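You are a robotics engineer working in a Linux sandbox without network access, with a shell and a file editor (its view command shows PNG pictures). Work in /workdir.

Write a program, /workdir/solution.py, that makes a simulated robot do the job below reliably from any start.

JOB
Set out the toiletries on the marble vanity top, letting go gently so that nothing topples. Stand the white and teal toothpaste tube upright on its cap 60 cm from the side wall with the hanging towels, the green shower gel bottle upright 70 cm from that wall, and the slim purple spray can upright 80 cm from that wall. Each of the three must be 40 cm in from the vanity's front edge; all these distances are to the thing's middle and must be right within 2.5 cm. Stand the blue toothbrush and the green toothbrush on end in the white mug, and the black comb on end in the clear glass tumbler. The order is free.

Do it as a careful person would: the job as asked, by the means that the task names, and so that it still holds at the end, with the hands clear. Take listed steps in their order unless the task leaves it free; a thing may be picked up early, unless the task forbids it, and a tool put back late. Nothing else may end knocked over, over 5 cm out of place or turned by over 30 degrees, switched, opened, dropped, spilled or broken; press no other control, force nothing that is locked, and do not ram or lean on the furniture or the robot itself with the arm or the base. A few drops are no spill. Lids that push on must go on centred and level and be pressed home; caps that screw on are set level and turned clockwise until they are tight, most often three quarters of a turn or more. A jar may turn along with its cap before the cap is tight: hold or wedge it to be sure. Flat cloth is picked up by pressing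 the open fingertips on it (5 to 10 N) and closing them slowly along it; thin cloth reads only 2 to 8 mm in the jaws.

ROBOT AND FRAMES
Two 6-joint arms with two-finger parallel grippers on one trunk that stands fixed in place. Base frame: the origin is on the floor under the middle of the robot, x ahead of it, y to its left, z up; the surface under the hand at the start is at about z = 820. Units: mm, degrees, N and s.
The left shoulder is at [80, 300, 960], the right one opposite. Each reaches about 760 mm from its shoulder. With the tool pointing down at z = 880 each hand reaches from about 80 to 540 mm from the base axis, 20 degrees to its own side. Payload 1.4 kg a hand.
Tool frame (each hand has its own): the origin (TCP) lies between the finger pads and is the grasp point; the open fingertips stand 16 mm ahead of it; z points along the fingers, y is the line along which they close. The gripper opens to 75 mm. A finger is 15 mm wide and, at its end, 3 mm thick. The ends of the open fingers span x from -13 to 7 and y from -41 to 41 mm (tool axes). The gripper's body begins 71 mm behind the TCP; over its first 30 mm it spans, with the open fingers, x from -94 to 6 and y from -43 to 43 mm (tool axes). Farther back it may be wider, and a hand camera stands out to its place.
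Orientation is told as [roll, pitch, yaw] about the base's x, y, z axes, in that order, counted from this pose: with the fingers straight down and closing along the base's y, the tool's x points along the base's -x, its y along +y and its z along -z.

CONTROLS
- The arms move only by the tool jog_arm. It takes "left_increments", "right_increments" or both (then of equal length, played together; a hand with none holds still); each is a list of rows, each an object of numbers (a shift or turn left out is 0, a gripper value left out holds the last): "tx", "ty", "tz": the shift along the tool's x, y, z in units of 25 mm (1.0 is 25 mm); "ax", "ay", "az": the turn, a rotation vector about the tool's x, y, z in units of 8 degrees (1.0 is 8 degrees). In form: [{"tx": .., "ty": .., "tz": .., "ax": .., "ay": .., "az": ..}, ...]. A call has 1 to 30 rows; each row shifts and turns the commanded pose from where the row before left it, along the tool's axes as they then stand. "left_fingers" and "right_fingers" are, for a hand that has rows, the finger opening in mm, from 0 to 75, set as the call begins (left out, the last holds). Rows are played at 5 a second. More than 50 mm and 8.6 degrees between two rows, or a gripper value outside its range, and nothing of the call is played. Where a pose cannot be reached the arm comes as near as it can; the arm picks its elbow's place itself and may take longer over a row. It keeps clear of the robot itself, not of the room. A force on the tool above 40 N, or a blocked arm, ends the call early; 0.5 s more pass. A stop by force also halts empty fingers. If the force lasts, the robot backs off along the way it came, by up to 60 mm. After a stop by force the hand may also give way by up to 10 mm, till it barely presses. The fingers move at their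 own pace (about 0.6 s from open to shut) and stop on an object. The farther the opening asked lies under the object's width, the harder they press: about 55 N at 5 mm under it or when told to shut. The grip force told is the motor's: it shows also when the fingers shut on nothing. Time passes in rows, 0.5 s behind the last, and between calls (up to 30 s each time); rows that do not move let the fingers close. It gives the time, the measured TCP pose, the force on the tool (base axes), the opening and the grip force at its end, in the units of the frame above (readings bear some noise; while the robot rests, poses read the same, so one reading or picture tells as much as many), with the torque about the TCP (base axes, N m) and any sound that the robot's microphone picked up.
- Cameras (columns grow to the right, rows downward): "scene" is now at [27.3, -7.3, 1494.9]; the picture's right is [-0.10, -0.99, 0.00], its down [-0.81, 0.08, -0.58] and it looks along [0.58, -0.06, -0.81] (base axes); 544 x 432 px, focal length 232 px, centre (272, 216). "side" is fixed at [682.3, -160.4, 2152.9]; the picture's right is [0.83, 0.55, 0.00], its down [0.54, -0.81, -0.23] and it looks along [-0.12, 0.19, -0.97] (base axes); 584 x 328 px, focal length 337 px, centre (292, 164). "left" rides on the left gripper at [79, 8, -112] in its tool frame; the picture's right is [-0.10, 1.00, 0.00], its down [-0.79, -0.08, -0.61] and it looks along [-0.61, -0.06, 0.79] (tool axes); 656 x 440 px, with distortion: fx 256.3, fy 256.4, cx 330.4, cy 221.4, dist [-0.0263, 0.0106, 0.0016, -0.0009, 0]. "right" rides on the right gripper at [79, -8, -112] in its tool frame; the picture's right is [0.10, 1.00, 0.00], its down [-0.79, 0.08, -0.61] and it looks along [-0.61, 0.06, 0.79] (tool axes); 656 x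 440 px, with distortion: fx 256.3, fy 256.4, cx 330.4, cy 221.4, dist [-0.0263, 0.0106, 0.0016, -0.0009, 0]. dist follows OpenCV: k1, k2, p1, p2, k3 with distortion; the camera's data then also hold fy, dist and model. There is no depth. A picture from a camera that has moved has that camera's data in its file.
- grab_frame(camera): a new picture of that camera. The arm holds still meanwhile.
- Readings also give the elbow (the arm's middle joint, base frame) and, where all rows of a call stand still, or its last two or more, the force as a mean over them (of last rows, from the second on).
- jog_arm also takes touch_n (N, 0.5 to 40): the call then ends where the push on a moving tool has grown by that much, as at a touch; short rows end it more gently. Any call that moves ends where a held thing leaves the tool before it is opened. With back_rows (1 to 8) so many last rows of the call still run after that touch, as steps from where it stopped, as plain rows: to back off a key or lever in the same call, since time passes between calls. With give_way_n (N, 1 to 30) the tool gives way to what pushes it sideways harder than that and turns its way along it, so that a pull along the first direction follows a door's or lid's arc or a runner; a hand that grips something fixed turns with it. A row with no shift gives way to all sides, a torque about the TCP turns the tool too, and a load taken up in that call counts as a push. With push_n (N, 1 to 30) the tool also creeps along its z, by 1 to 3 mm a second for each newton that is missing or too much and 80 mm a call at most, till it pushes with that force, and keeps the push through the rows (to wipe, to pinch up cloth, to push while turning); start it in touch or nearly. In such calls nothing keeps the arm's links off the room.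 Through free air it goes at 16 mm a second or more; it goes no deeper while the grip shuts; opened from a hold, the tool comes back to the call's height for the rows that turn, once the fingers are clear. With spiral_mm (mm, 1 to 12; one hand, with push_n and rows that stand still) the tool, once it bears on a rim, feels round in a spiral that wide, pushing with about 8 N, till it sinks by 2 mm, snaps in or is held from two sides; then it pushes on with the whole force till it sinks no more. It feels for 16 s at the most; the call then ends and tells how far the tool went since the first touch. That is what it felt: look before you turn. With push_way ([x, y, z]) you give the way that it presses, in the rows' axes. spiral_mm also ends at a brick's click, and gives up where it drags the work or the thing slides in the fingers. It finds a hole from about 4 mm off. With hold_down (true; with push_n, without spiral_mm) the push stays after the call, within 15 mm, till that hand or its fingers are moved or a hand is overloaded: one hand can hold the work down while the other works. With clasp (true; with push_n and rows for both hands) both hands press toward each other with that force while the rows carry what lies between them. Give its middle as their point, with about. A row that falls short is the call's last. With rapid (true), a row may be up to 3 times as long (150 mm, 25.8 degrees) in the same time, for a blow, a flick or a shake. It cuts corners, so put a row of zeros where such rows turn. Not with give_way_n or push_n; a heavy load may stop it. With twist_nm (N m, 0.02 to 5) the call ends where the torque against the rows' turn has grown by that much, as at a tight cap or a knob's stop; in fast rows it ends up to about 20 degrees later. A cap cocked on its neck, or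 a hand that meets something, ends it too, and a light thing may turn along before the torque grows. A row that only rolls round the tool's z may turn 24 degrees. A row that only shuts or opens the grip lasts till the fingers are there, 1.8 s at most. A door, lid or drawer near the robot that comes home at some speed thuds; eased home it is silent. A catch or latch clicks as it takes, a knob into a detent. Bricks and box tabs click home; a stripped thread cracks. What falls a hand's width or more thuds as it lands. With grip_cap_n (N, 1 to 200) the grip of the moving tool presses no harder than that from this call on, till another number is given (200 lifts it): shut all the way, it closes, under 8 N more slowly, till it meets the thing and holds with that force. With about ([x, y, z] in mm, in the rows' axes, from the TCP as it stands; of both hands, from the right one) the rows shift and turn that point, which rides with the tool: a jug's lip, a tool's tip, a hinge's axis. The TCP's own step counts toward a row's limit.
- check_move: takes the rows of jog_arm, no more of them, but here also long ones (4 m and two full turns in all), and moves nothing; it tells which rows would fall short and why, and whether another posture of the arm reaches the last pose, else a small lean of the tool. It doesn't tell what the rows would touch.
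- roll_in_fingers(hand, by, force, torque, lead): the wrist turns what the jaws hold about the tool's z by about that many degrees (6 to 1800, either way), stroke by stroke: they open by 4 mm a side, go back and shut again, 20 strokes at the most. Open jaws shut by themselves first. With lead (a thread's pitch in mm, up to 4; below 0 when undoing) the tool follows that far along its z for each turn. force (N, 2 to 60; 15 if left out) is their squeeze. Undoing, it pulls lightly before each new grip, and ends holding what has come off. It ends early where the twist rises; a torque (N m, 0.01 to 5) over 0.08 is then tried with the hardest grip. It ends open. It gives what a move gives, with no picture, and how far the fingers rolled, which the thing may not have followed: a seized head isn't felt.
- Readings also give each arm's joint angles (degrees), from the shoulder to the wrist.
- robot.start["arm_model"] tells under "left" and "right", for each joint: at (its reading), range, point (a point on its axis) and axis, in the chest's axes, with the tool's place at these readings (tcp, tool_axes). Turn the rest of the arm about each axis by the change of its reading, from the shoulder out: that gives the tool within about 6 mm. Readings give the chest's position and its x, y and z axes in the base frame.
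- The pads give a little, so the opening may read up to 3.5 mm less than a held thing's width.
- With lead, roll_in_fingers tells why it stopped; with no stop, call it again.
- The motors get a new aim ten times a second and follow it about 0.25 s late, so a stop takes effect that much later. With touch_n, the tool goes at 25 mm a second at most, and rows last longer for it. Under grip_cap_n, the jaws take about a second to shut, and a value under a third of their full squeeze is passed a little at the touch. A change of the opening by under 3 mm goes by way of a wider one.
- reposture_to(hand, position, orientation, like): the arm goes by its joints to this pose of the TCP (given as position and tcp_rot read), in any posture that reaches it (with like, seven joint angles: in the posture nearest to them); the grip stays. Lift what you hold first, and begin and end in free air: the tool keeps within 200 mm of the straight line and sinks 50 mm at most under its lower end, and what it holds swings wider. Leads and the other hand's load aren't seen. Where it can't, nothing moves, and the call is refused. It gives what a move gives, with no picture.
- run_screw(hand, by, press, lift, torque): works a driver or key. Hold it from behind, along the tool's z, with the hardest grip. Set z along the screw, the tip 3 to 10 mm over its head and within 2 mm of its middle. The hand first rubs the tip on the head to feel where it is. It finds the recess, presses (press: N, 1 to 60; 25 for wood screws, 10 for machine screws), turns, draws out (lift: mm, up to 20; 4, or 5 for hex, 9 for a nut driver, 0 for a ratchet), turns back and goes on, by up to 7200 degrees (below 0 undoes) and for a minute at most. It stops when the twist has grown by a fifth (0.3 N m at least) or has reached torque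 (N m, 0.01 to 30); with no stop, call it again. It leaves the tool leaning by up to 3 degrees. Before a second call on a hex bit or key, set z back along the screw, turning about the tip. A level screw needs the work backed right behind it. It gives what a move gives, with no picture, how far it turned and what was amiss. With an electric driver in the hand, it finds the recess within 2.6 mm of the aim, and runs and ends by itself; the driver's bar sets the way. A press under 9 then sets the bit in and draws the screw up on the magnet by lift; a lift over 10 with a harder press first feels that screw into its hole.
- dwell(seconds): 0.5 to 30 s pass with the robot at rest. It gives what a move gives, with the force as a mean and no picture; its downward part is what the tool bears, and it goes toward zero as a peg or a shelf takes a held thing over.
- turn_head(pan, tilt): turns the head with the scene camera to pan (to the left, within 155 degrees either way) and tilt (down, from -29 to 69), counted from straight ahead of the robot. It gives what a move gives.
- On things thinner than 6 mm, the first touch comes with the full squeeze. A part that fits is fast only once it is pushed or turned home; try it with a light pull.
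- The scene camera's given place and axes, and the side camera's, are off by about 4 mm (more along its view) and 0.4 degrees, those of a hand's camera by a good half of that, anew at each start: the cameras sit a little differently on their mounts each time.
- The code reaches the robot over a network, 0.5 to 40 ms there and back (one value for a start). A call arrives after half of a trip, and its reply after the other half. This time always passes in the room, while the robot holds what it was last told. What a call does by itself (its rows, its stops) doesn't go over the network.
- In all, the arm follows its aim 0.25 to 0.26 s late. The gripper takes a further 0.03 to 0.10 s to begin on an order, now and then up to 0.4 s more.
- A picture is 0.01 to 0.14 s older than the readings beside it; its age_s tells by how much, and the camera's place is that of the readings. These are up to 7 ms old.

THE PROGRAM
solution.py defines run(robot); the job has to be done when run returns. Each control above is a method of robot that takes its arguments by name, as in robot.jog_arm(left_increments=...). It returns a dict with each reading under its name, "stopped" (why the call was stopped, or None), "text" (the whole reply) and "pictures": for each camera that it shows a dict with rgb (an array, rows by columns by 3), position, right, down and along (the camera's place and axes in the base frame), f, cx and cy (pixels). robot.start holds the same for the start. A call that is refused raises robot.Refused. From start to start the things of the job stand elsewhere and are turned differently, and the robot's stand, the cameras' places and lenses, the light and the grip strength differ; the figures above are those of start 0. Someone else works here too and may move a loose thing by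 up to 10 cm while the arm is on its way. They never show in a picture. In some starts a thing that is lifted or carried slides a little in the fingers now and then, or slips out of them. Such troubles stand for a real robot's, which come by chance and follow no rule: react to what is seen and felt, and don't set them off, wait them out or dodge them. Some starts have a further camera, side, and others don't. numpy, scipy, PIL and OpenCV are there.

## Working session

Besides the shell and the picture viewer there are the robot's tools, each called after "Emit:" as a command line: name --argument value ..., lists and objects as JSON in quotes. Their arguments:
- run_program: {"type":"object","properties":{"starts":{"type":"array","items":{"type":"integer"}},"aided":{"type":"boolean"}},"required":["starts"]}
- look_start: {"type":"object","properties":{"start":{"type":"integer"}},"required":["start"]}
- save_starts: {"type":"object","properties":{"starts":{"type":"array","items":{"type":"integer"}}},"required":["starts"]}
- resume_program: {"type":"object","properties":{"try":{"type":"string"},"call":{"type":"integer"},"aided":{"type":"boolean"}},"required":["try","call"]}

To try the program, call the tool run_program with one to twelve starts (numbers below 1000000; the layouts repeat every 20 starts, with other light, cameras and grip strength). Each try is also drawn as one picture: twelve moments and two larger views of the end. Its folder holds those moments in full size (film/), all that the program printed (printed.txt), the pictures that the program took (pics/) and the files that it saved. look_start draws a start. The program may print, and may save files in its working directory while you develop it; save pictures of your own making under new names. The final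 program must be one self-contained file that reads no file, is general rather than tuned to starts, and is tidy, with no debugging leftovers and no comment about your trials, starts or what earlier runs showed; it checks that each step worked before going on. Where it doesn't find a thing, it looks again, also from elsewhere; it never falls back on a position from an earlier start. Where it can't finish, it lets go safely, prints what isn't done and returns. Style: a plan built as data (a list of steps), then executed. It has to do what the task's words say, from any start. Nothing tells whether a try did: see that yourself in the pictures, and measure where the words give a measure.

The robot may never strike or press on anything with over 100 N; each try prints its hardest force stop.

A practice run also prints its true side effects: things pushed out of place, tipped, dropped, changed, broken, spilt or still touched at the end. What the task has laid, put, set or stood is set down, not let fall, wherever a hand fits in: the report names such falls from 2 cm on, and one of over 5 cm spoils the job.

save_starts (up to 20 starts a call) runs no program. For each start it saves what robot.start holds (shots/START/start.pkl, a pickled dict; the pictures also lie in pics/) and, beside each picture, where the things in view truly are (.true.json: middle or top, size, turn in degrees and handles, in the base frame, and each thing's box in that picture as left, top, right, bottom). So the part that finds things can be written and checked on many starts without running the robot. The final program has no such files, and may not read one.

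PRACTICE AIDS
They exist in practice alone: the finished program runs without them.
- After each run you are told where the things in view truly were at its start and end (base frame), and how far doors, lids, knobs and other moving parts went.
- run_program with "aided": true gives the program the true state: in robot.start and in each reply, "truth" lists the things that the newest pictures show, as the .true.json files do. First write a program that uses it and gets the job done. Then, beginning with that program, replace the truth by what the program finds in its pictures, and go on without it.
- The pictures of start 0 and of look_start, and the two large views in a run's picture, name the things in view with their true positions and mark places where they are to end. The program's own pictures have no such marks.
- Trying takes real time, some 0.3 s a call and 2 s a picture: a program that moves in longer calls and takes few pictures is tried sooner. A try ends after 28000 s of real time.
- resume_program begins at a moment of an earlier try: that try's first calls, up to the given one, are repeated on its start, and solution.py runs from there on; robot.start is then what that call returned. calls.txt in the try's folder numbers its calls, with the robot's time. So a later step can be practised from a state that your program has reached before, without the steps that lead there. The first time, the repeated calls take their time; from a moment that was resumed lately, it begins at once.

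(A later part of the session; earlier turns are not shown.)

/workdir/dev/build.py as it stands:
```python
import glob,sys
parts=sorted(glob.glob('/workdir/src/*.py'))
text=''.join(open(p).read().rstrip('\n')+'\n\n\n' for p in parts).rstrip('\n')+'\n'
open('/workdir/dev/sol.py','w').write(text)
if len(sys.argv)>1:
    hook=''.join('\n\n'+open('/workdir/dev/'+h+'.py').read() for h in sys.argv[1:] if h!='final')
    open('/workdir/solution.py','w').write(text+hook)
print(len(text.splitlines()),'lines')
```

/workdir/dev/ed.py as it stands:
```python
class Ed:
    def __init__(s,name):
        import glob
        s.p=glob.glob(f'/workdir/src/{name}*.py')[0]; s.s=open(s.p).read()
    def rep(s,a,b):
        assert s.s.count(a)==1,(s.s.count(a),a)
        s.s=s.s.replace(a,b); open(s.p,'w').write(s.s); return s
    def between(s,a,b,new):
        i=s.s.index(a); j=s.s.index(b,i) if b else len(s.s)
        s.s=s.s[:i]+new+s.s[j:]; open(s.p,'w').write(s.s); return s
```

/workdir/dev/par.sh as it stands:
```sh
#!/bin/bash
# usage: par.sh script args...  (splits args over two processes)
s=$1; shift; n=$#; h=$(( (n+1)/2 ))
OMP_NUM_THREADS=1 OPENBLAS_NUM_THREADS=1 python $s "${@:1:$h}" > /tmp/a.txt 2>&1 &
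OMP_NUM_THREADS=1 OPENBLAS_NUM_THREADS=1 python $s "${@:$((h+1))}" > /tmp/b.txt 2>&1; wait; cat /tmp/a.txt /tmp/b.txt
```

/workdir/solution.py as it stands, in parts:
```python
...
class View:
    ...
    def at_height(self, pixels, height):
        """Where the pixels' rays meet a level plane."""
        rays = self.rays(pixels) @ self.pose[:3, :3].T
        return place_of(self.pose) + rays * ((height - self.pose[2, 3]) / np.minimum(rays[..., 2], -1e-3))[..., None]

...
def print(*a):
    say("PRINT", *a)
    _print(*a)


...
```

```bash
cd /workdir; cat src/f_fit.py
```

```text
# ---------------------------------------------------------------- fitting shapes to pictures

LEAST_QUALITY = 0.11    # below this a find is not believed


@cache
def stations_of(name):
    """Heights along a thing, with its section, the section's slope and the share of colour there."""
    shape = SHAPES[name]
    count = int(np.clip(shape.height / 9, 6, 20))
    heights = (np.arange(count) + 0.5) * shape.height / count
    slope = np.subtract(shape.section(heights + 4), shape.section(heights - 4)) / 8
    paint = sum((share * (heights > low) * (heights <= high) for low, high, share in shape.paint), np.zeros(count))
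    return [np.float32(values) for values in (heights, shape.section(heights), slope, paint)]


@cache
def rings_of(name):
    """Points on a thing's end faces and circles: place, tangent, end (-1, 1, or 0 if always seen), length."""
    shape = SHAPES[name]
    rings = [(0.0, *shape.section(0), -1), (shape.height, *shape.section(shape.height), 1)]
    rings = [ring for ring in rings if ring[0] not in dict(shape.rings)] + [(z, r, r, 0) for z, r in shape.rings]
    parts = []
    for z, a, b, end in rings:
        angle = np.linspace(0, 2 * np.pi, int(np.clip(max(a, b) / 8, 1, 12)) * 4 + 1) + np.pi / 4 * (a < 10)
        power = 0.5 if shape.boxy else 1
        x, y = (size * np.sign(wave) * np.abs(wave)**power for size, wave in ((a, np.cos(angle)), (b, np.sin(angle))))
        corners = np.stack([x, y, np.full_like(x, z)], -1)
        chord = np.diff(corners, axis=0)
        length = np.linalg.norm(chord, axis=1)
        parts.append(((corners[1:] + corners[:-1]) / 2 * (1.01, 1.01, 1), chord / length[:, None], np.full(len(chord), end), length))
    return [np.float32(np.concatenate(column).T) for column in zip(*parts)]


class Sight:
    """A view, with what is in front of the thing sought blanked out."""

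    def __init__(self, view, things):
        self.view = view
        self.limit = np.where(view.free > 0.5, np.float32(1e4), np.float32(0))
        for name, pose in things.items():
            if name not in ("basin", "tumbler"):
                skin = carry(pose, surface_of(name))
                self.hide(skin, view.project(middle_of(name, pose))[1] + SHAPES[name].half.max())
                if SHAPES[name].floor:
                    self.hide(skin, view.project(skin)[1].min(), but=skin[-8:])

    def hide(self, corners, depth, but=None):
        """Blanks what lies deeper than depth within a body's outline, but not within another's."""
        clear, shut = np.ones((2, *self.limit.shape), np.uint8)
        self.view.blank(clear, corners, 1)
        if but is not None:
            self.view.blank(shut, but, 0)
        np.minimum(self.limit, np.float32(depth), out=self.limit, where=(clear == 0) & (shut == 1))

    def ignore(self, line, width):
        """Blanks a band of so many mm round a line whose edges belong to something else."""
        pixels, depth = self.view.project(line)
        if depth.min() > 25:
            thickness = int(width * self.view.focal[0] / depth.mean()) + 2
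            cv2.polylines(self.limit, [(16 * pixels).round().astype(np.int32)], False, 0, thickness, shift=4)

    def takes_in(self, name, poses):
        """Which of a thing's poses lie in the picture at least in part."""
        pixels, depth = self.view.project(middle_of(name, poses))
        size = (SHAPES[name].height / 2 + SHAPES[name].half.max()) * self.view.focal / np.maximum(depth, 1)[:, None]
        return (depth > 25) & (np.abs(pixels - self.view.centre) < self.view.centre + size).all(1)

    def shows(self, pixels, depth):
        return (depth > 25) & (depth < self.view.sample(self.limit, pixels, cv2.INTER_NEAREST))

    def tinted(self, colour, points):
        """Above 0 where a point shows near a patch of the colour, below 0 where it shows elsewhere."""
        pixels, depth = self.view.project(points)
        return self.shows(pixels, depth) * (self.view.sample(widened(self.view.tint(colour), 4), pixels) - 0.15)

    def evidence(self, name, poses, slack=0):
        """For each pose: how well the picture bears the thing out (1 at best), and the share of it in view."""
        view, shape = self.view, SHAPES[name]
        heights, half, slope, paint = stations_of(name)
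        project = view.projector(poses)
        eye = np.einsum("nji,nj->ni", poses[:, :3, :3], place_of(view.pose) - place_of(poses)).astype(np.float32)
        toward_x, toward_y = eye[:, :1] / half[0], eye[:, 1:2] / half[1]
        spread = np.arccos(np.minimum(1 / (np.hypot(toward_x, toward_y) + 1e-6), 1))
        angle = np.arctan2(toward_y, toward_x) + spread * np.float32([-1, 1, -0.5, 0, 0.5])[:, None, None]
        cos, sin = np.cos(angle), np.sin(angle)
        skin, skin_depth = project(cos * half[0], sin * half[1], heights)
        skin_seen = self.shows(skin, skin_depth)
        ahead = project(cos[:2] * (half[0] + slope[0]), sin[:2] * (half[1] + slope[1]), heights + 1)[0]

        ring, tangent, end, length = rings_of(name)
        to_eye = eye.T[..., None] - ring[:, None]
        on_outline = (end == 0) | ((to_eye[2] * end > 0) != (to_eye[0] * tangent[1] > to_eye[1] * tangent[0]))
        rim, rim_depth = project(*ring)
        spacing, rim_weight = shape.height / len(heights), on_outline * length
        side_weight, rim_seen = skin_seen[:2] * spacing, rim_weight * self.shows(rim, rim_depth)
        whole = 2 * shape.height + rim_weight.sum(1)
        score = 2 * ((side_weight * view.edge_along(skin[:2], ahead, slack)).sum((0, 2))
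                     + (rim_seen * view.edge_along(rim, project(*(ring + tangent))[0], slack)).sum(1)) / whole
        share = (side_weight.sum((0, 2)) + rim_seen.sum(1)) / whole
        if not shape.colour:
            return score, share

        across = skin[:2] - skin[1::-1]
        beside = skin[:2] + across * (0.1 + (2.5 + slack) / (np.hypot(across[..., :1], across[..., 1:]) + 0.5))
        tint, paint, seen = view.tint(shape.colour), paint / paint.sum(), skin_seen[2:]
        within = (seen * view.sample(tint, skin[2:])).mean(0)
        without = (seen[::2] * view.sample(tint, beside)).max(0)
        match = (1.4 * within - 0.8 * without - 0.4 * seen.mean(0)) @ paint - within @ ((paint == 0) * min(paint.max() / 2, 0.07))
        for height, way in shape.borders:
            half_width, half_depth = shape.section(height)
            at = np.abs(heights - height).argmin()
            x, y = cos[3, :, at, None] * np.float32(half_width), sin[3, :, at, None] * np.float32(half_depth)
            steps = np.float32([2, 5, 9, 14]) * way
            inner, depth = project(x, y, height + steps)
            outer = view.sample(tint, project(x, y, height - steps)[0])
            if height in (0, shape.height):
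                outer = np.minimum(outer, view.sample(tint, project(-x, -y, height - steps)[0]))
            shown = self.shows(inner, depth).all(1) & self.shows(*project(x, y, height - steps)).all(1)
            match += shown * (np.maximum.accumulate(view.sample(tint, inner), 1) - outer - 0.25).mean(1) * 0.6 / len(shape.borders)
        if shape.bristles:
            tuft = heights > shape.bristles
            match += 0.5 * (seen[..., tuft] * (view.sample(view.speckle(), skin[2:, :, tuft]) - 0.3)).mean((0, 2))
        return (score + match) / 2, share


def evidence(sights, name, poses, slack=0.0):
    """The evidence and the share in view, summed over sights; slack is in mm."""
    total = np.zeros((2, len(poses)))
    for sight in sights:
        inside = sight.takes_in(name, poses).nonzero()[0]
        for part in (inside[first:first + 1500] for first in range(0, len(inside), 1500)):
            away = np.median(distance(sight.view.pose, poses[inside]))
            pixels = min((0, 2, 4, 8), key=lambda size: abs(size - slack * sight.view.focal[0] / away))
            total[:, part] += sight.evidence(name, poses[part], pixels)
    return total


def climb(merit_of, spread, rounds=6, count=120):
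    """The parameters near zero with the greatest merit, found by ever closer random trials."""
    dice = np.random.default_rng(0)
    best, spread = np.zeros(len(spread)), np.array(spread, float)
    for _ in range(rounds):
        trials = best + spread * np.vstack([0 * best, dice.normal(size=(count, len(best)))])
        order = np.argsort(-merit_of(trials))
        best = trials[order[0]]
        spread = 0.35 * spread + 0.6 * trials[order[:count // 10]].std(0)
    return best


@dataclass
class Find:
    """A pose for a thing, the evidence for it, and how much of the thing the sights show, summed."""
    pose: np.ndarray
    score: float
    seen: float

    @property
    def quality(self):
        return self.score / (self.seen + 0.15)


def judged(sights, name, pose, slack=2.0):
    return Find(pose, *evidence(sights, name, pose[None], slack)[:, 0])


def mark_of(name):
    """The height on a thing at which its colour is surest."""
    low, high, _ = max(SHAPES[name].paint, key=lambda band: band[2], default=(0, 0, 0))
    return (low + high) / 2


def lying(name):
    """The pose of a thing that lies on its side along x, with its mark over the origin."""
    shape = SHAPES[name]
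    balance = BALANCE * shape.height
    props = [(low + (high - low) * (balance - a) / (b - a), (low - high) / (b - a))
             for (a, _, low), (b, _, high) in itertools.combinations(shape.profile, 2) if a < balance < b]
    above, slope = max(props)
    pose = shift(z=TOP + above) @ turn("y", 90 + np.degrees(slope)) @ turn("z", 90) @ shift(z=-balance)
    return moved(pose, (balance - mark_of(name), 0, 0))


def rested(name, pose):
    """The nearest pose in which a thing rests on the top."""
    if stands(pose) and SHAPES[name].stands:
        return shift(*place_of(pose)[:2], TOP) @ turn("z", bearing(pose[:3, 0]))
    return shift(*carry(pose, mark_of(name) * UP[None])[0, :2]) @ turn("z", bearing(pose[:3, 2])) @ lying(name)


def ways_to_rest(name):
    """Poses in which a thing can rest on the top with its mark over the origin."""
    shape, ways = SHAPES[name], []
    if shape.stands:
        ways.append(shift(z=TOP) @ turn("z", np.arange(0, 180, 22.5) if shape.flat and name != "basin" else [0]))
    if shape.grips:
        ways.append(turn("z", np.arange(0, 180 if shape.either_end else 360, 9.0)) @ lying(name))
    return ways


def refine_resting(sights, name, pose, reach=8.0, trust=0.0):
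    """Slides and turns a thing on the top until it fits best; with trust, it strays only for good evidence."""
    turning = 3 * (SHAPES[name].flat and name != "basin") if stands(pose) else 1
    pivot, change = carry(pose, mark_of(name) * UP[None])[0], np.zeros(3)

    def varied(changes):
        return shift(*(pivot + changes * (1, 1, 0)).T) @ turn("z", changes[:, 2]) @ moved(pose, -pivot)

    def merit(changes, slack):
        return evidence(sights, name, varied(changes), slack)[0] - trust * np.log1p((changes / 6)**2).sum(1)

    for slack in (reach / 2, reach / 4):
        change += climb(lambda steps: merit(change + steps, slack), np.array([1.5, 1.5, turning]) * slack, rounds=4, count=70)
    return judged(sights, name, varied(change[None])[0])


def search_top(sights, name, low, high, keep=3):
    """The best distinct poses for a thing resting on the top between two corners, the best first."""
    colour, spacing = SHAPES[name].colour, 20 if name == "basin" else 8 if SHAPES[name].colour else 12
    x, y = grid(np.arange(low[0], high[0], spacing), np.arange(low[1], high[1], spacing))
    trials = []
    for ways in ways_to_rest(name):
        likely = np.arange(len(x))
        if colour:
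            marks = np.stack([x, y, np.full_like(x, carry(ways[0], mark_of(name) * UP[None])[0, 2])], -1)
            votes = sum(sight.tinted(colour, marks) for sight in sights)
            likely = np.argsort(-votes)[:min((votes > 0.2).sum(), 160)]
        trials.append((shift(x[likely], y[likely])[:, None] @ ways).reshape(-1, 4, 4))
    trials = np.concatenate(trials)
    if not len(trials):
        return []
    score = evidence(sights, name, trials, 0.6 * spacing)[0]
    ends = carry(trials, np.outer((0, SHAPES[name].height), UP))
    finds = []
    while len(finds) < keep and score.max() > 0:
        best = score.argmax()
        finds.append(refine_resting(sights, name, trials[best], spacing))
        score[np.linalg.norm(ends - ends[best], axis=-1).max(1) < 45] = 0
    return sorted(finds, key=lambda find: -find.score)


def sights_of(views, world, name):
    return [Sight(view, world.without(name).things) for view in views]


def overlap(name, pose, other, at):
    """Whether two things would take up the same room."""
    def within(name, pose, other, at):
        return gap_to_thing(carry(pose, np.outer(np.linspace(0.2, 0.8, 7) * SHAPES[name].height, UP)), other, at).mean() < 4
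    return within(name, pose, other, at) or within(other, at, name, pose)


def free_finds(finds, world, name):
    """The finds that are good enough, and where no other thing is known to be."""
    return [find for find in finds if find.quality > LEAST_QUALITY
            and not any(overlap(name, find.pose, other, at) for other, at in world.without(name).things.items())]


def best_together(choices):
    """One find or none for each thing, so that no two overlap and the scores add up to the most."""
    if not choices:
        return 0.0, {}
    name, *others = choices
    options = []
    for find in choices[name]:
        left = {other: [rival for rival in choices[other] if not overlap(name, find.pose, other, rival.pose)] for other in others}
        score, chosen = best_together(left)
        options.append((score + find.score, {name: find.pose, **chosen}))
        if all(not choices[other] or left[other] and left[other][0] is choices[other][0] for other in others):
            break
    else:
        options.append(best_together({other: choices[other] for other in others}))
    return max(options, key=lambda option: option[0])


def find_anywhere(views, world, names):
    """Searches the whole top for the named things; gives the poses of those that are found."""
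    known, so_far, choices = world.without(*names), world.without(*names), {}
    for name in names:
        finds = search_top(sights_of(views, so_far, name), name, *world.corners)
        choices[name] = free_finds(finds, known, name)
        for find in free_finds(finds, so_far, name)[:1]:
            so_far = so_far.with_thing(name, find.pose)
    return best_together(choices)[1]


def find_near(views, world, name, guess):
    """Seeks a thing where it should be and as far round as it may have been moved; None if it does not show."""
    world = world.without(*world.contents(name))
    sights, middle = sights_of(views, world, name), middle_of(name, guess)[:2]
    unmoved = refine_resting(sights, name, rested(name, guess), trust=0.03)
    low, high = world.corners
    reach = 120 if SHAPES[name].floor else 170
    finds = search_top(sights, name, np.maximum(middle - reach, low), np.minimum(middle + reach, high), keep=2)
    plain = max(1.2 * unmoved.quality, 2 * LEAST_QUALITY)
    finds = [find for find in finds if find.score > 1.2 * unmoved.score + 0.05 and find.quality > plain]
    return next(iter(free_finds(finds + [unmoved], world, name)), None)


def centred_on(view, world, cup):
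    """The view, with its camera shifted a little so that a cup shows just where it is thought to be."""
    pose, sights = world.things[cup], sights_of([view], world.without(*world.contents(cup)), cup)
    toward = middle_of(cup, pose) - place_of(view.pose)
    across = leaning_along(toward)[:3, :2].T

    def merit(shifts):
        return evidence(sights, cup, shift(*(shifts @ across).T) @ pose, 2.0)[0] - 0.02 * np.log1p((shifts / 5)**2).sum(1)

    trials = np.stack(grid(*[np.arange(-12, 12.1, 1.5)] * 2), -1)
    centred = copy(view)
    centred.pose = moved(view.pose, -trials[merit(trials).argmax()] @ across)
    return centred


def turn_to_handle(views, world):
    """The mug's pose, with x toward its handle; where no handle shows, it is taken to be hidden."""
    poses = world.things["mug"] @ turn("z", np.arange(0, 360, 5))
    sights = [Sight(centred_on(view, world, "mug"), world.things) for view in views]
    score, seen = evidence(sights, "handle", handle_of(poses), 2.0)
    return poses[(score - 0.08 * seen).argmax()]


def find_in_cup(views, world, name, cup, guess):
    """The pose of a thing that stands on a cup's floor and leans on its rim."""
    shape, sights = SHAPES[cup], sights_of([centred_on(view, world, cup) for view in views], world, name)
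    floor, half_width = place_of(world.things[cup]) + shape.floor * UP, SHAPES[name].section(2)[0]
    at_floor, at_rim = (np.sqrt((shape.section(z)[0] - 4)**2 - half_width**2) - 2 for z in (shape.floor, shape.height))
    for sight in sights:
        sight.ignore(place_of(world.things[cup] @ turn("z", np.arange(0, 361, 15)) @ shift(shape.half[0] - 2, 0, shape.height)), 4)
        for other, pose in world.without(name).things.items():
            if not SHAPES[other].stands:
                sight.ignore(carry(pose, np.outer((0, SHAPES[other].height), UP)), 1.4 * SHAPES[other].half[0])

    def leaning(values):
        foot_x, foot_y, toward, inward = values.T
        rim = (at_rim - inward[:, None]) * turn("z", toward)[:, :3, 0] + (shape.height - shape.floor) * UP
        foot = shift(foot_x, foot_y)
        return moved(foot @ leaning_along(rim - place_of(foot)) @ turn("z", toward + 90), floor)

    def merit(values, slack):
        poses = leaning(values)
        unlike = np.linalg.norm(poses[:, :3, 2] - guess[:3, 2], axis=1)
        astray = np.maximum(np.hypot(values[:, 0], values[:, 1]) - at_floor, 0) + values[:, 3]**2 / 25
        return evidence(sights, name, poses, slack)[0] - 0.1 * unlike - 0.05 * astray

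    trials = np.stack(grid(np.arange(-28, 29, 7), np.arange(-28, 29, 7), np.arange(0, 360, 7.5), [1]), -1)
    trials = trials[np.argsort(-merit(trials, 4.0))]
    starts = trials[np.sort(np.unique(trials[:, 2] // 30, return_index=True)[1])[:5]]
    bests = np.array([start + climb(lambda steps: merit(start + steps, 2.0), (4, 4, 4, 2), 4, 70) for start in starts])
    return judged(sights, name, leaning(bests)[merit(bests, 2.0).argmax()])


def find_grip(views, world, name, tool, grip):
    """The grip that the pictures show: a held thing may have slid along itself, or swung between the fingers."""
    sights = sights_of(views, world, name)
    likely = np.array([8.0, 4.0, 4.0, 1.5, 1.0])

    def held(changes):
        slide, swing, deeper, aside, roll = changes.T
        return shift(0, aside, deeper) @ turn("y", swing) @ turn("z", roll) @ inverse(grip) @ shift(z=slide)

    def merit(changes, slack):
        return evidence(sights, name, tool @ held(changes), slack)[0] - 0.05 * np.log1p((changes / likely)**2).sum(1)

    trials = np.stack(grid(np.arange(-54, 37, 6), np.arange(-35, 36, 5), (-8, 0, 8), [0], [0]), -1)
    change = trials[merit(trials, 4.0).argmax()]
    for slack in (3.0, 1.5):
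        change = change + climb(lambda steps: merit(change + steps, slack), likely * slack / 5)
    return inverse(held(change[None])[0])
```

```bash
cd /workdir/dev; python build.py final; python - <<'E'
import ast,re,collections
src=open('/workdir/solution.py').read()
t=ast.parse(src)
names=collections.Counter()
for n in ast.walk(t):
    if isinstance(n,ast.Name) and isinstance(n.ctx,ast.Load): names[n.id]+=1
    if isinstance(n,ast.Attribute) and isinstance(n.ctx,ast.Load): names[n.attr]+=1
for n in ast.walk(t):
    if isinstance(n,(ast.FunctionDef,ast.ClassDef)) and not names[n.name] and not n.name.startswith('__'): print('unused def',n.name)
    if isinstance(n,(ast.Import,ast.ImportFrom)):
        for a in n.names:
            if not names[a.asname or a.name]: print('unused import',a.name)
    if isinstance(n,ast.Attribute) and isinstance(n.ctx,ast.Store) and not names[n.attr]: print('unused attr',n.attr)
    if isinstance(n,ast.FunctionDef):
        loads={m.id for m in ast.walk(n) if isinstance(m,ast.Name) and isinstance(m.ctx,ast.Load)}
        for m in ast.walk(n):
            if isinstance(m,ast.Name) and isinstance(m.ctx,ast.Store) and m.id not in loads and m.id!='_': print('unused local',n.name,m.id)
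        for a in n.args.args:
            if a.arg not in loads and a.arg!='self': print('unused arg',n.name,a.arg)
for n in t.body:
    if isinstance(n,ast.Assign):
        for m in ast.walk(n):
            if isinstance(m,ast.Name) and isinstance(m.ctx,ast.Store) and not names[m.id]: print('unused const',m.id)
print(max(map(len,src.splitlines())), [w for w in ('truth','open(','pickle','trial ','start 0','debug') if w in src])
E
grep -n "print(" /workdir/solution.py; EV=topple timeout 500 ./par.sh mock.py 2 22 42 11 31 55 2>&1 | cut -c1-260
```

```text
1911 lines
unused def run
unused def at_height
unused arg choice world
138 []
1868:            print(f"Trouble with the {move.thing}: {trouble}.")
1909:        print(f"Stopped: {trouble}.")
1911:    print("Not done: " + ", ".join(left) + "." if left else "All six things are in their places.")
2 t30 c284 [('toothpaste tube', array([510., 351.]), -89)]  sprL18 shoL15 tooL20 T:toothpaste tube: the left arm halted: slip. tooL6 comR13 greL18 bluL17 OK
22 t73 c379 [('spray can', array([728., 211.]), -4)]  sprL18 T:spray can: the left arm halted: slip. shoL18 tooL15 sprL3 shoL22 sprL10 sprL18 comR10 greL18 bluL17 OK
42 t41 c324 [('shower gel', array([642., 255.]), -156)]  sprL18 shoL18 T:shower gel: the left arm halted: slip. tooL20 shoL13 shoL9 comR12 greL18 bluL17 OK
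11 t27 c285 [('toothpaste tube', array([508., 393.]), 111)]  sprL23 tooL15 T:toothpaste tube: the left arm halted: slip. shoL23 tooL15 comR19 greL20 bluL8 OK
31 t48 c342 [('spray can', array([612., 154.]), 11)]  sprL23 T:spray can: the left arm halted: slip. tooL15 shoL19 tooL15 sprL16 sprL14 comR18 greL20 bluL7 OK
55 t49 c354 [('shower gel', array([668., 380.]), 61)] {'shower gel': 0} shoL21 T:shower gel: the left arm halted: slip. sprL23 shoL-3 tooL16 shoL7 comR19 greL18 bluL22 bluL18 OK
```

```bash
cd /workdir/dev; python - <<'E'
from ed import Ed
e=Ed('c_')
e.between('    def at_height(self, pixels, height):','    @staticmethod\n    def sample','')
E
python build.py final; grep -n "at_height" /workdir/solution.py; python -c "
import sys; sys.path.insert(0,'/workdir'); import solution; print('ok')"; rm -rf /workdir/__pycache__; cp /workdir/solution.py /workdir/solution_v3.py.bak
```

```text
1906 lines
ok
```

Emit:
run_program --starts '[501,503,507,510,514,517]'

```text
start 501: the program ran to its end; ended at 634 s after 537 calls; force stops 0; side effects: none; picture: runs/035_start501/film.png
truly, at the start (base frame, mm): shower gel bottle middle [672.0, 329.0, 908.0], turned 0.0 degrees; vanity top top [830.0, 530.0, 820.0], turned -90.0 degrees; hair spray can middle [588.0, 65.0, 897.0], turned -43.0 degrees; toothpaste tube middle [582.0, 161.0, 902.0], turned 112.0 degrees; toothbrush middle [470.0, -10.0, 828.0], turned -90.0 degrees; mug middle [564.0, -120.0, 867.0], turned 95.0 degrees; toothbrush middle [400.0, -10.0, 828.0], turned -90.0 degrees; comb middle [388.0, -223.0, 822.0], turned -70.0 degrees; tumbler middle [536.0, -354.0, 866.0], turned -102.0 degrees; middle vanity drawer middle [467.0, 310.0, 733.0], slid to 0.0 (shut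 0.0, open 300.0); right vanity drawer middle [466.0, -228.0, 732.0], slid to 0.0 (shut 0.0, open 300.0); nail brush middle [650.0, 420.0, 837.0], turned -90.0 degrees; shower gel bottle flip lid middle [672.0, 329.0, 1000.0], turned to -0.0 degrees (shut 0.0, open 150.0); lid middle [588.0, 65.0, 964.0], turned -43.0 degrees; door lever middle [75.0, -569.0, 972.0], turned to -0.0 degrees (shut 0.0, open 35.0)
truly, at the end (base frame, mm): shower gel bottle middle [752.0, 294.0, 908.0], turned 11.0 degrees; vanity top top [830.0, 530.0, 820.0], turned -90.0 degrees; hair spray can middle [751.0, 191.0, 897.0], turned -23.0 degrees; toothpaste tube middle [746.0, 391.0, 902.0], turned -164.0 degrees; toothbrush middle [562.0, -165.0, 918.0], turned -69.0 degrees; mug middle [563.0, -120.0, 867.0], turned 94.0 degrees; toothbrush middle [573.0, -157.0, 909.0], turned -83.0 degrees; comb middle [560.0, -359.0, 906.0], turned 168.0 degrees; tumbler middle [536.0, -354.0, 866.0], turned -102.0 degrees; door lever middle [75.0, -569.0, 972.0], turned to -0.0 degrees (shut 0.0, open 35.0); middle vanity drawer middle [467.0, 310.0, 733.0], slid to 0.0 (shut 0.0, open 300.0); right vanity drawer middle [466.0, -228.0, 732.0], slid to 0.0 (shut 0.0, open 300.0)
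truly, parts that move: middle vanity drawer slides from 0 (shut) to 300 (open) mm: 0 at the start, 0 to 0 on the way, 0 at the end; right vanity drawer slides from 0 (shut) to 300 (open) mm: 0 at the start, 0 to 0 on the way, 0 at the end; shower gel bottle flip lid turns from 0 (shut) to 150 (open) degrees: -0 at the start, -0 to -0 on the way, -0 at the end; door lever turns from 0 (shut) to 35 (open) degrees: -0 at the start, -0 to -0 on the way, -0 at the end; light switch turns from -5 (shut) to 5 (open) degrees: 5 at the start, 5 to 5 on the way, 5 at the end; fan switch turns from -5 (shut) to 5 (open) degrees: -5 at the start, -5 to -5 on the way, -5 at the end; left vanity drawer slides from 0 (shut) to 220 (open) mm: 0 at the start, 0 to 0 on the way, 0 at the end; spray trigger turns from 0 (shut) to 24 (open) degrees: -0 at the start, -0 to -0 on the way, -0 at the end
All six things are in their places.

start 503: the program ran to its end; ended at 591 s after 488 calls; force stops 0; side effects: none; picture: runs/035_start503/film.png
truly, at the start (base frame, mm): shower gel bottle middle [689.0, 267.0, 908.0], turned 0.0 degrees; vanity top top [830.0, 530.0, 820.0], turned -90.0 degrees; hair spray can middle [545.0, 73.0, 897.0], turned 14.0 degrees; toothpaste tube middle [585.0, 198.0, 902.0], turned -159.0 degrees; toothbrush middle [470.0, 55.0, 828.0], turned -90.0 degrees; mug middle [523.0, -188.0, 867.0], turned -137.0 degrees; toothbrush middle [400.0, 55.0, 828.0], turned -90.0 degrees; comb middle [373.0, -144.0, 822.0], turned -81.0 degrees; tumbler middle [526.0, -333.0, 866.0], turned 64.0 degrees; middle vanity drawer middle [467.0, 310.0, 733.0], slid to 0.0 (shut 0.0, open 300.0); right vanity drawer middle [466.0, -228.0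, 732.0], slid to 0.0 (shut 0.0, open 300.0); lid middle [545.0, 73.0, 964.0], turned 14.0 degrees; shower gel bottle flip lid middle [689.0, 267.0, 1000.0], turned to -0.0 degrees (shut 0.0, open 150.0); nail brush middle [650.0, 485.0, 837.0], turned -90.0 degrees; door lever middle [75.0, -569.0, 972.0], turned to -0.0 degrees (shut 0.0, open 35.0)
truly, at the end (base frame, mm): shower gel bottle middle [757.0, 310.0, 908.0], turned 4.0 degrees; vanity top top [830.0, 530.0, 820.0], turned -90.0 degrees; hair spray can middle [754.0, 209.0, 897.0], turned 37.0 degrees; toothpaste tube middle [755.0, 410.0, 902.0], turned -170.0 degrees; toothbrush middle [562.0, -163.0, 921.0], turned -7.0 degrees; mug middle [523.0, -188.0, 867.0], turned -137.0 degrees; toothbrush middle [564.0, -180.0, 920.0], turned 1.0 degrees; comb middle [550.0, -334.0, 906.0], turned 179.0 degrees; tumbler middle [526.0, -333.0, 866.0], turned 64.0 degrees; door lever middle [75.0, -569.0, 972.0], turned to -0.0 degrees (shut 0.0, open 35.0); middle vanity drawer middle [467.0, 310.0, 733.0], slid to 0.0 (shut 0.0, open 300.0); fan switch middle [377.0, -540.0, 1392.0], turned to -5.0 degrees (shut -5.0, open 5.0); right vanity drawer middle [466.0, -228.0, 732.0], slid to 0.0 (shut 0.0, open 300.0)
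truly, parts that move: middle vanity drawer slides from 0 (shut) to 300 (open) mm: 0 at the start, 0 to 0 on the way, 0 at the end; right vanity drawer slides from 0 (shut) to 300 (open) mm: 0 at the start, 0 to 0 on the way, 0 at the end; shower gel bottle flip lid turns from 0 (shut) to 150 (open) degrees: -0 at the start, -0 to -0 on the way, -0 at the end; door lever turns from 0 (shut) to 35 (open) degrees: -0 at the start, -0 to -0 on the way, -0 at the end; fan switch turns from -5 (shut) to 5 (open) degrees: -5 at the start, -5 to -5 on the way, -5 at the end; light switch turns from -5 (shut) to 5 (open) degrees: 5 at the start, 5 to 5 on the way, 5 at the end; left vanity drawer slides from 0 (shut) to 220 (open) mm: 0 at the start, 0 to 0 on the way, 0 at the end; tap lever turns from 0 (shut) to 24 (open) degrees: -0 at the start, -0 to -0 on the way, -0 at the end
All six things are in their places.

start 507: the program ran to its end; ended at 765 s after 627 calls; force stops 0; side effects: none; picture: runs/035_start507/film.png
truly, at the start (base frame, mm): shower gel bottle middle [679.0, 407.0, 908.0], turned 0.0 degrees; vanity top top [780.0, 480.0, 820.0], turned -90.0 degrees; hair spray can middle [547.0, 245.0, 897.0], turned -7.0 degrees; toothpaste tube middle [364.0, 418.0, 902.0], turned 104.0 degrees; toothbrush middle [420.0, 196.0, 828.0], turned -90.0 degrees; mug middle [536.0, 100.0, 867.0], turned -8.0 degrees; toothbrush middle [350.0, 196.0, 828.0], turned -90.0 degrees; comb middle [329.0, -96.0, 822.0], turned 77.0 degrees; tumbler middle [516.0, -38.0, 866.0], turned -41.0 degrees; right vanity drawer middle [416.0, -278.0, 732.0], slid to 0.0 (shut 0.0, open 300.0); left vanity drawer middle [418.0, 710.0, 733.0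], slid to 0.0 (shut 0.0, open 220.0); nail brush middle [600.0, 626.0, 837.0], turned -90.0 degrees; middle vanity drawer middle [417.0, 260.0, 733.0], slid to 0.0 (shut 0.0, open 300.0)
truly, at the end (base frame, mm): shower gel bottle middle [712.0, 246.0, 908.0], turned 0.0 degrees; vanity top top [780.0, 480.0, 820.0], turned -90.0 degrees; hair spray can middle [713.0, 145.0, 897.0], turned -13.0 degrees; toothpaste tube middle [712.0, 351.0, 902.0], turned 86.0 degrees; toothbrush middle [532.0, 120.0, 909.0], turned 28.0 degrees; mug middle [536.0, 100.0, 867.0], turned -8.0 degrees; toothbrush middle [538.0, 108.0, 908.0], turned 27.0 degrees; comb middle [492.0, -37.0, 906.0], turned 177.0 degrees; tumbler middle [516.0, -38.0, 866.0], turned -41.0 degrees; right vanity drawer middle [416.0, -278.0, 732.0], slid to 0.0 (shut 0.0, open 300.0); middle vanity drawer middle [417.0, 260.0, 733.0], slid to 0.0 (shut 0.0, open 300.0)
truly, parts that move: right vanity drawer slides from 0 (shut) to 300 (open) mm: 0 at the start, 0 to 0 on the way, 0 at the end; left vanity drawer slides from 0 (shut) to 220 (open) mm: 0 at the start, 0 to 0 on the way, 0 at the end; middle vanity drawer slides from 0 (shut) to 300 (open) mm: 0 at the start, 0 to 0 on the way, 0 at the end; light switch turns from -5 (shut) to 5 (open) degrees: 5 at the start, 5 to 5 on the way, 5 at the end; fan switch turns from -5 (shut) to 5 (open) degrees: -5 at the start, -5 to -5 on the way, -5 at the end; shower gel bottle flip lid turns from 0 (shut) to 150 (open) degrees: -0 at the start, -0 to -0 on the way, -0 at the end; tap lever turns from 0 (shut) to 24 (open) degrees: -0 at the start, -0 to -0 on the way, -0 at the end; tap temperature collar turns from -45 (shut) to 45 (open) degrees: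 -0 at the start, -0 to -0 on the way, -0 at the end
Trouble with the comb: the comb cannot be set down as it is held now.
Trouble with the comb: the comb is no longer before the fingers.
All six things are in their places.

start 510: the program ran to its end; ended at 546 s after 462 calls; force stops 0; side effects: none; picture: runs/035_start510/film.png
truly, at the start (base frame, mm): shower gel bottle middle [555.0, 465.0, 908.0], turned 0.0 degrees; vanity top top [780.0, 480.0, 820.0], turned -90.0 degrees; hair spray can middle [480.0, 228.0, 897.0], turned -150.0 degrees; toothpaste tube middle [501.0, 337.0, 902.0], turned -101.0 degrees; toothbrush middle [420.0, 150.0, 828.0], turned -90.0 degrees; mug middle [485.0, -6.0, 867.0], turned -11.0 degrees; toothbrush middle [350.0, 150.0, 828.0], turned -90.0 degrees; comb middle [324.0, -115.0, 822.0], turned 80.0 degrees; tumbler middle [467.0, -117.0, 866.0], turned -164.0 degrees; right vanity drawer middle [416.0, -278.0, 732.0], slid to 0.0 (shut 0.0, open 300.0); left vanity drawer middle [418.0, 710.0, 733.0], slid to 0.0 (shut 0.0, open 220.0); shower gel bottle flip lid middle [555.0, 465.0, 1000.0], turned to -0.0 degrees (shut 0.0, open 150.0); nail brush middle [600.0, 580.0, 837.0], turned -90.0 degrees; middle vanity drawer middle [417.0, 260.0, 733.0], slid to 0.0 (shut 0.0, open 300.0); lid middle [480.0, 228.0, 964.0], turned -150.0 degrees
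truly, at the end (base frame, mm): shower gel bottle middle [703.0, 252.0, 908.0], turned 11.0 degrees; vanity top top [780.0, 480.0, 820.0], turned -90.0 degrees; hair spray can middle [698.0, 152.0, 897.0], turned -155.0 degrees; toothpaste tube middle [700.0, 350.0, 902.0], turned -85.0 degrees; toothbrush middle [482.0, -21.0, 910.0], turned -14.0 degrees; mug middle [485.0, -6.0, 867.0], turned -10.0 degrees; toothbrush middle [445.0, 12.0, 903.0], turned 146.0 degrees; comb middle [489.0, -105.0, 906.0], turned 33.0 degrees; tumbler middle [469.0, -118.0, 866.0], turned -161.0 degrees; door lever middle [25.0, -619.0, 972.0], turned to -0.0 degrees (shut 0.0, open 35.0); right vanity drawer middle [416.0, -278.0, 732.0], slid to 0.0 (shut 0.0, open 300.0); middle vanity drawer middle [417.0, 260.0, 733.0], slid to 0.0 (shut 0.0, open 300.0)
truly, parts that move: right vanity drawer slides from 0 (shut) to 300 (open) mm: 0 at the start, 0 to 0 on the way, 0 at the end; left vanity drawer slides from 0 (shut) to 220 (open) mm: 0 at the start, 0 to 0 on the way, 0 at the end; shower gel bottle flip lid turns from 0 (shut) to 150 (open) degrees: -0 at the start, -0 to -0 on the way, -0 at the end; middle vanity drawer slides from 0 (shut) to 300 (open) mm: 0 at the start, 0 to 0 on the way, 0 at the end; door lever turns from 0 (shut) to 35 (open) degrees: -0 at the start, -0 to -0 on the way, -0 at the end; light switch turns from -5 (shut) to 5 (open) degrees: 5 at the start, 5 to 5 on the way, 5 at the end; fan switch turns from -5 (shut) to 5 (open) degrees: -5 at the start, -5 to -5 on the way, -5 at the end; tap lever turns from 0 (shut) to 24 (open) degrees: -0 at the start, -0 to -0 on the way, -0 at the end
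All six things are in their places.

start 514: the program ran to its end; ended at 636 s after 550 calls; force stops 0; side effects: none; picture: runs/035_start514/film.png
truly, at the start (base frame, mm): shower gel bottle middle [680.0, 323.0, 908.0], turned 0.0 degrees; vanity top top [830.0, 530.0, 820.0], turned -90.0 degrees; hair spray can middle [523.0, 33.0, 897.0], turned -155.0 degrees; toothpaste tube middle [577.0, 138.0, 902.0], turned -67.0 degrees; toothbrush middle [470.0, -13.0, 828.0], turned -90.0 degrees; mug middle [549.0, -187.0, 867.0], turned -29.0 degrees; toothbrush middle [393.0, 6.0, 828.0], turned 79.0 degrees; comb middle [419.0, -310.0, 822.0], turned -177.0 degrees; tumbler middle [573.0, -316.0, 866.0], turned 72.0 degrees; middle vanity drawer middle [467.0, 310.0, 733.0], slid to 0.0 (shut 0.0, open 300.0); right vanity drawer middle [466.0, -228.0, 732.0], slid to 0.0 (shut 0.0, open 300.0); nail brush middle [650.0, 417.0, 837.0], turned -90.0 degrees; shower gel bottle flip lid middle [680.0, 323.0, 1000.0], turned to -0.0 degrees (shut 0.0, open 150.0); lid middle [523.0, 33.0, 964.0], turned -155.0 degrees; door lever middle [75.0, -569.0, 972.0], turned to -0.0 degrees (shut 0.0, open 35.0)
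truly, at the end (base frame, mm): shower gel bottle middle [752.0, 303.0, 908.0], turned 5.0 degrees; vanity top top [830.0, 530.0, 820.0], turned -90.0 degrees; hair spray can middle [751.0, 199.0, 897.0], turned -103.0 degrees; toothpaste tube middle [755.0, 397.0, 902.0], turned 0.0 degrees; toothbrush middle [512.0, -198.0, 919.0], turned -108.0 degrees; mug middle [548.0, -187.0, 867.0], turned -30.0 degrees; toothbrush middle [525.0, -207.0, 905.0], turned -133.0 degrees; comb middle [550.0, -324.0, 906.0], turned 19.0 degrees; tumbler middle [573.0, -316.0, 866.0], turned 72.0 degrees; door lever middle [75.0, -569.0, 972.0], turned to -0.0 degrees (shut 0.0, open 35.0); middle vanity drawer middle [467.0, 310.0, 733.0], slid to 0.0 (shut 0.0, open 300.0); right vanity drawer middle [466.0, -228.0, 732.0], slid to 0.0 (shut 0.0, open 300.0)
truly, parts that move: middle vanity drawer slides from 0 (shut) to 300 (open) mm: 0 at the start, 0 to 0 on the way, 0 at the end; right vanity drawer slides from 0 (shut) to 300 (open) mm: 0 at the start, 0 to 0 on the way, 0 at the end; shower gel bottle flip lid turns from 0 (shut) to 150 (open) degrees: -0 at the start, -0 to -0 on the way, -0 at the end; door lever turns from 0 (shut) to 35 (open) degrees: -0 at the start, -0 to -0 on the way, -0 at the end; light switch turns from -5 (shut) to 5 (open) degrees: 5 at the start, 5 to 5 on the way, 5 at the end; fan switch turns from -5 (shut) to 5 (open) degrees: -5 at the start, -5 to -5 on the way, -5 at the end; latch bolt slides from 0 (shut) to 14 (open) mm: -0 at the start, -0 to -0 on the way, -0 at the end; left vanity drawer slides from 0 (shut) to 220 (open) mm: 0 at the start, 0 to 0 on the way, 0 at the end
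All six things are in their places.

start 517: the program ran to its end; ended at 612 s after 492 calls; force stops 0; side effects: none; picture: runs/035_start517/film.png
truly, at the start (base frame, mm): shower gel bottle middle [641.0, 393.0, 908.0], turned 0.0 degrees; vanity top top [780.0, 480.0, 820.0], turned -90.0 degrees; hair spray can middle [509.0, 187.0, 897.0], turned -104.0 degrees; toothpaste tube middle [488.0, 323.0, 902.0], turned 134.0 degrees; toothbrush middle [425.0, 87.0, 828.0], turned 105.0 degrees; mug middle [524.0, -104.0, 868.0], turned 66.0 degrees; toothbrush middle [350.0, 60.0, 828.0], turned -90.0 degrees; comb middle [357.0, -183.0, 822.0], turned -109.0 degrees; tumbler middle [521.0, -337.0, 866.0], turned 141.0 degrees; right vanity drawer middle [416.0, -278.0, 732.0], slid to 0.0 (shut 0.0, open 300.0); middle vanity drawer middle [417.0, 260.0, 733.0], slid to 0.0 (shut 0.0, open 300.0); lid middle [509.0, 187.0, 964.0], turned -104.0 degrees; nail brush middle [600.0, 490.0, 837.0], turned -90.0 degrees; shower gel bottle flip lid middle [641.0, 393.0, 1000.0], turned to -0.0 degrees (shut 0.0, open 150.0)
truly, at the end (base frame, mm): shower gel bottle middle [700.0, 249.0, 908.0], turned -25.0 degrees; vanity top top [780.0, 480.0, 820.0], turned -90.0 degrees; hair spray can middle [700.0, 147.0, 897.0], turned -102.0 degrees; toothpaste tube middle [696.0, 347.0, 902.0], turned -179.0 degrees; toothbrush middle [515.0, -100.0, 908.0], turned 80.0 degrees; mug middle [524.0, -104.0, 867.0], turned 66.0 degrees; toothbrush middle [512.0, -141.0, 908.0], turned -120.0 degrees; comb middle [498.0, -344.0, 906.0], turned -162.0 degrees; tumbler middle [521.0, -337.0, 866.0], turned 141.0 degrees; right vanity drawer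 middle [416.0, -278.0, 732.0], slid to 0.0 (shut 0.0, open 300.0); middle vanity drawer middle [417.0, 260.0, 733.0], slid to 0.0 (shut 0.0, open 300.0)
truly, parts that move: right vanity drawer slides from 0 (shut) to 300 (open) mm: 0 at the start, 0 to 0 on the way, 0 at the end; middle vanity drawer slides from 0 (shut) to 300 (open) mm: 0 at the start, 0 to 0 on the way, 0 at the end; shower gel bottle flip lid turns from 0 (shut) to 150 (open) degrees: -0 at the start, -0 to -0 on the way, -0 at the end; light switch turns from -5 (shut) to 5 (open) degrees: 5 at the start, 5 to 5 on the way, 5 at the end; fan switch turns from -5 (shut) to 5 (open) degrees: -5 at the start, -5 to -5 on the way, -5 at the end; left vanity drawer slides from 0 (shut) to 220 (open) mm: 0 at the start, 0 to 0 on the way, 0 at the end; tap lever turns from 0 (shut) to 24 (open) degrees: -0 at the start, -0 to -0 on the way, -0 at the end; tap temperature collar turns from -45 (shut) to 45 (open) degrees: -0 at the start, -0 to -0 on the way, -0 at the end
Trouble with the blue toothbrush: the blue toothbrush is no longer as it was seen.
All six things are in their places.
```

View /workdir/runs/035_start507/film.png

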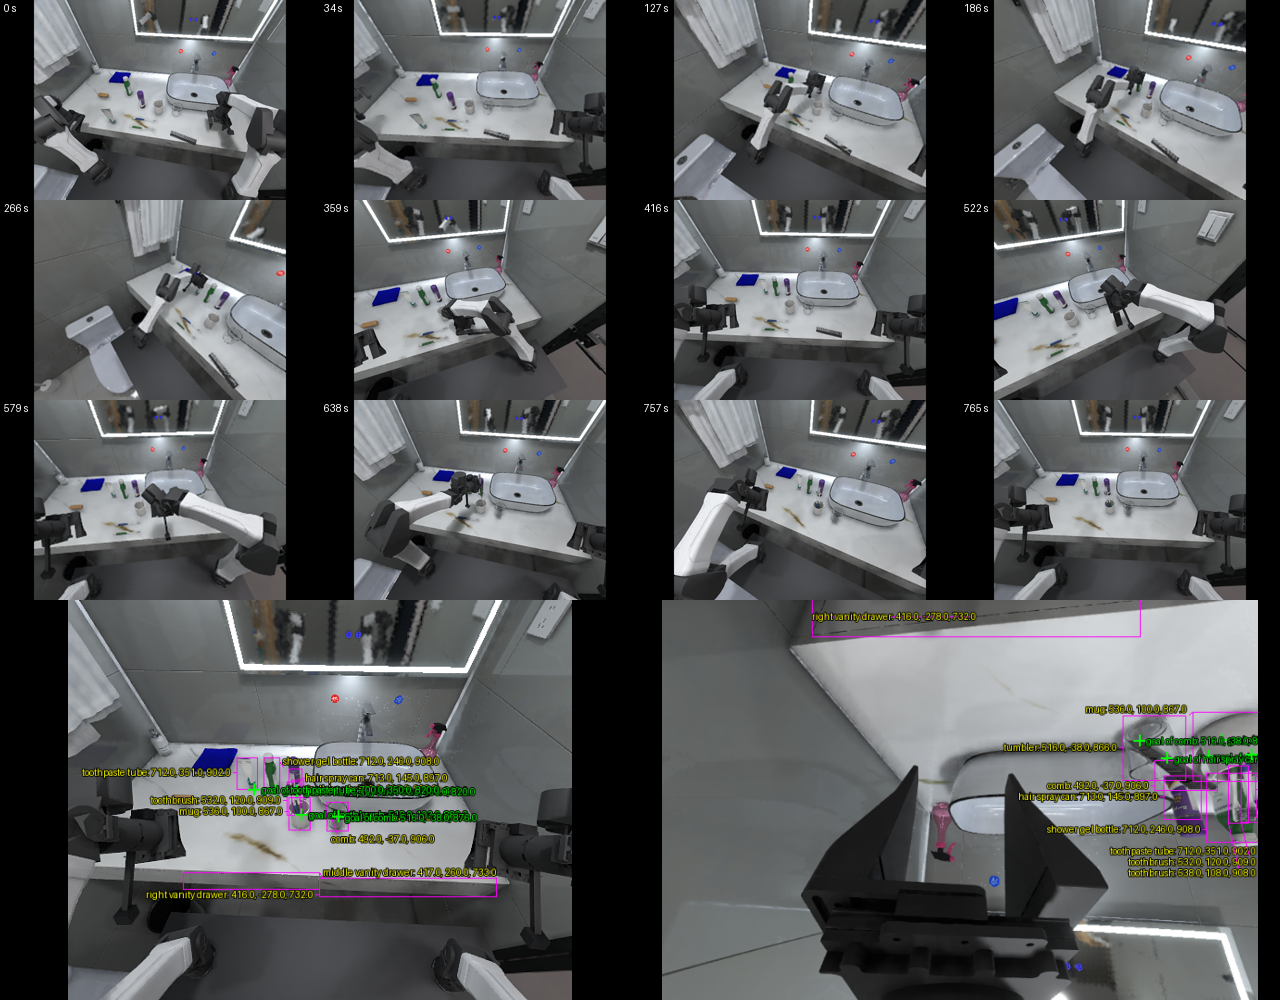

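```bash
cd /workdir/runs/035_start507; ls; cat printed.txt; ls pics | wc -l; ls film; grep -n -v -E "jog_arm|dwell" calls.txt | sed -n 1,200p | cut -c1-100 | tail -120 | awk '{printf "%s | ", $0} END {print ""}' | cut -c1-5000
```

```text
calls.txt
film
film.png
pics
printed.txt
solution.py
Trouble with the comb: the comb cannot be set down as it is held now.
Trouble with the comb: the comb is no longer before the fingers.
All six things are in their places.
224
00_0s.png
01_34s.png
02_127s.png
03_186s.png
04_266s.png
05_359s.png
06_416s.png
07_522s.png
08_579s.png
09_638s.png
10_757s.png
11_765s.png
111:111 156.6 s grab_frame | 112:112 157.8 s turn_head | 114:114 159.2 s grab_frame | 117:117 163.4 s grab_frame | 118:118 164.5 s turn_head | 120:120 165.8 s grab_frame | 125:125 172.8 s grab_frame | 158:158 207.8 s grab_frame | 159:159 209.0 s turn_head | 161:161 210.3 s grab_frame | 165:165 217.5 s grab_frame | 166:166 218.9 s turn_head | 168:168 220.2 s grab_frame | 171:171 224.0 s grab_frame | 172:172 225.1 s turn_head | 174:174 226.4 s grab_frame | 179:179 232.7 s grab_frame | 220:220 274.9 s grab_frame | 221:221 276.2 s turn_head | 223:223 277.5 s grab_frame | 228:228 288.2 s grab_frame | 229:229 289.8 s turn_head | 231:231 291.1 s grab_frame | 236:236 296.6 s grab_frame | 255:255 315.3 s grab_frame | 256:256 316.4 s turn_head | 258:258 317.7 s grab_frame | 262:262 324.8 s grab_frame | 263:263 326.0 s turn_head | 265:265 327.4 s grab_frame | 269:269 336.4 s grab_frame | 270:270 337.6 s turn_head | 272:272 338.9 s grab_frame | 292:292 356.8 s grab_frame | 293:293 357.8 s turn_head | 295:295 359.1 s grab_frame | 298:298 367.4 s turn_head | 300:300 368.7 s grab_frame | 301:301 370.3 s turn_head | 303:303 371.6 s grab_frame | 304:304 373.0 s turn_head | 306:306 374.3 s grab_frame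 | 308:308 375.6 s grab_frame | 310:310 376.9 s grab_frame | 314:314 392.8 s grab_frame | 315:315 394.1 s turn_head | 317:317 395.4 s grab_frame | 322:322 401.0 s grab_frame | 325:325 409.0 s turn_head | 327:327 410.3 s grab_frame | 328:328 411.9 s turn_head | 330:330 413.2 s grab_frame | 331:331 414.5 s turn_head | 333:333 415.8 s grab_frame | 335:335 417.1 s grab_frame | 337:337 418.5 s grab_frame | 340:340 426.4 s grab_frame | 343:343 429.9 s grab_frame | 346:346 433.5 s grab_frame | 349:349 437.5 s grab_frame | 352:352 440.4 s grab_frame | 355:355 444.5 s grab_frame | 358:358 448.0 s grab_frame | 361:361 451.5 s grab_frame | 364:364 454.9 s grab_frame | 367:367 458.4 s grab_frame | 371:371 494.2 s grab_frame | 372:372 495.6 s turn_head | 374:374 496.9 s grab_frame | 378:378 501.8 s grab_frame | 395:395 519.4 s grab_frame | 396:396 520.5 s turn_head | 398:398 521.8 s grab_frame | 402:402 528.9 s grab_frame | 403:403 530.2 s turn_head | 405:405 531.5 s grab_frame | 408:408 537.8 s grab_frame | 409:409 539.1 s turn_head | 411:411 540.4 s grab_frame | 414:414 546.8 s grab_frame | 415:415 548.1 s turn_head | 417:417 549.4 s grab_frame | 451:451 580.1 s grab_frame | 452:452 581.1 s turn_head | 454:454 582.4 s grab_frame | 456:456 583.8 s grab_frame | 461:461 597.2 s grab_frame | 462:462 598.7 s turn_head | 464:464 600.0 s grab_frame | 471:471 607.4 s grab_frame | 489:489 625.1 s grab_frame | 490:490 626.4 s turn_head | 492:492 627.7 s grab_frame | 496:496 635.2 s grab_frame | 497:497 636.2 s turn_head | 499:499 637.5 s grab_frame | 533:533 668.6 s grab_frame | 534:534 669.6 s turn_head | 536:536 670.9 s grab_frame | 541:541 678.8 s grab_frame | 542:542 680.0 s turn_head | 544:544 681.3 s grab_frame | 548:548 686.2 s grab_frame | 567:567 704.4 s grab_frame | 568:568 705.6 s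 turn_head | 570:570 706.9 s grab_frame | 574:574 715.5 s grab_frame | 575:575 716.6 s turn_head | 577:577 717.9 s grab_frame | 610:610 747.8 s grab_frame | 611:611 748.9 s turn_head | 613:613 750.2 s grab_frame | 615:615 755.8 s turn_head | 617:617 757.1 s grab_frame | 618:618 758.7 s turn_head | 620:620 760.0 s grab_frame | 621:621 761.3 s turn_head | 623:623 762.6 s grab_frame | 625:625 764.0 s grab_frame | 627:627 765.3 s grab_frame | 
```

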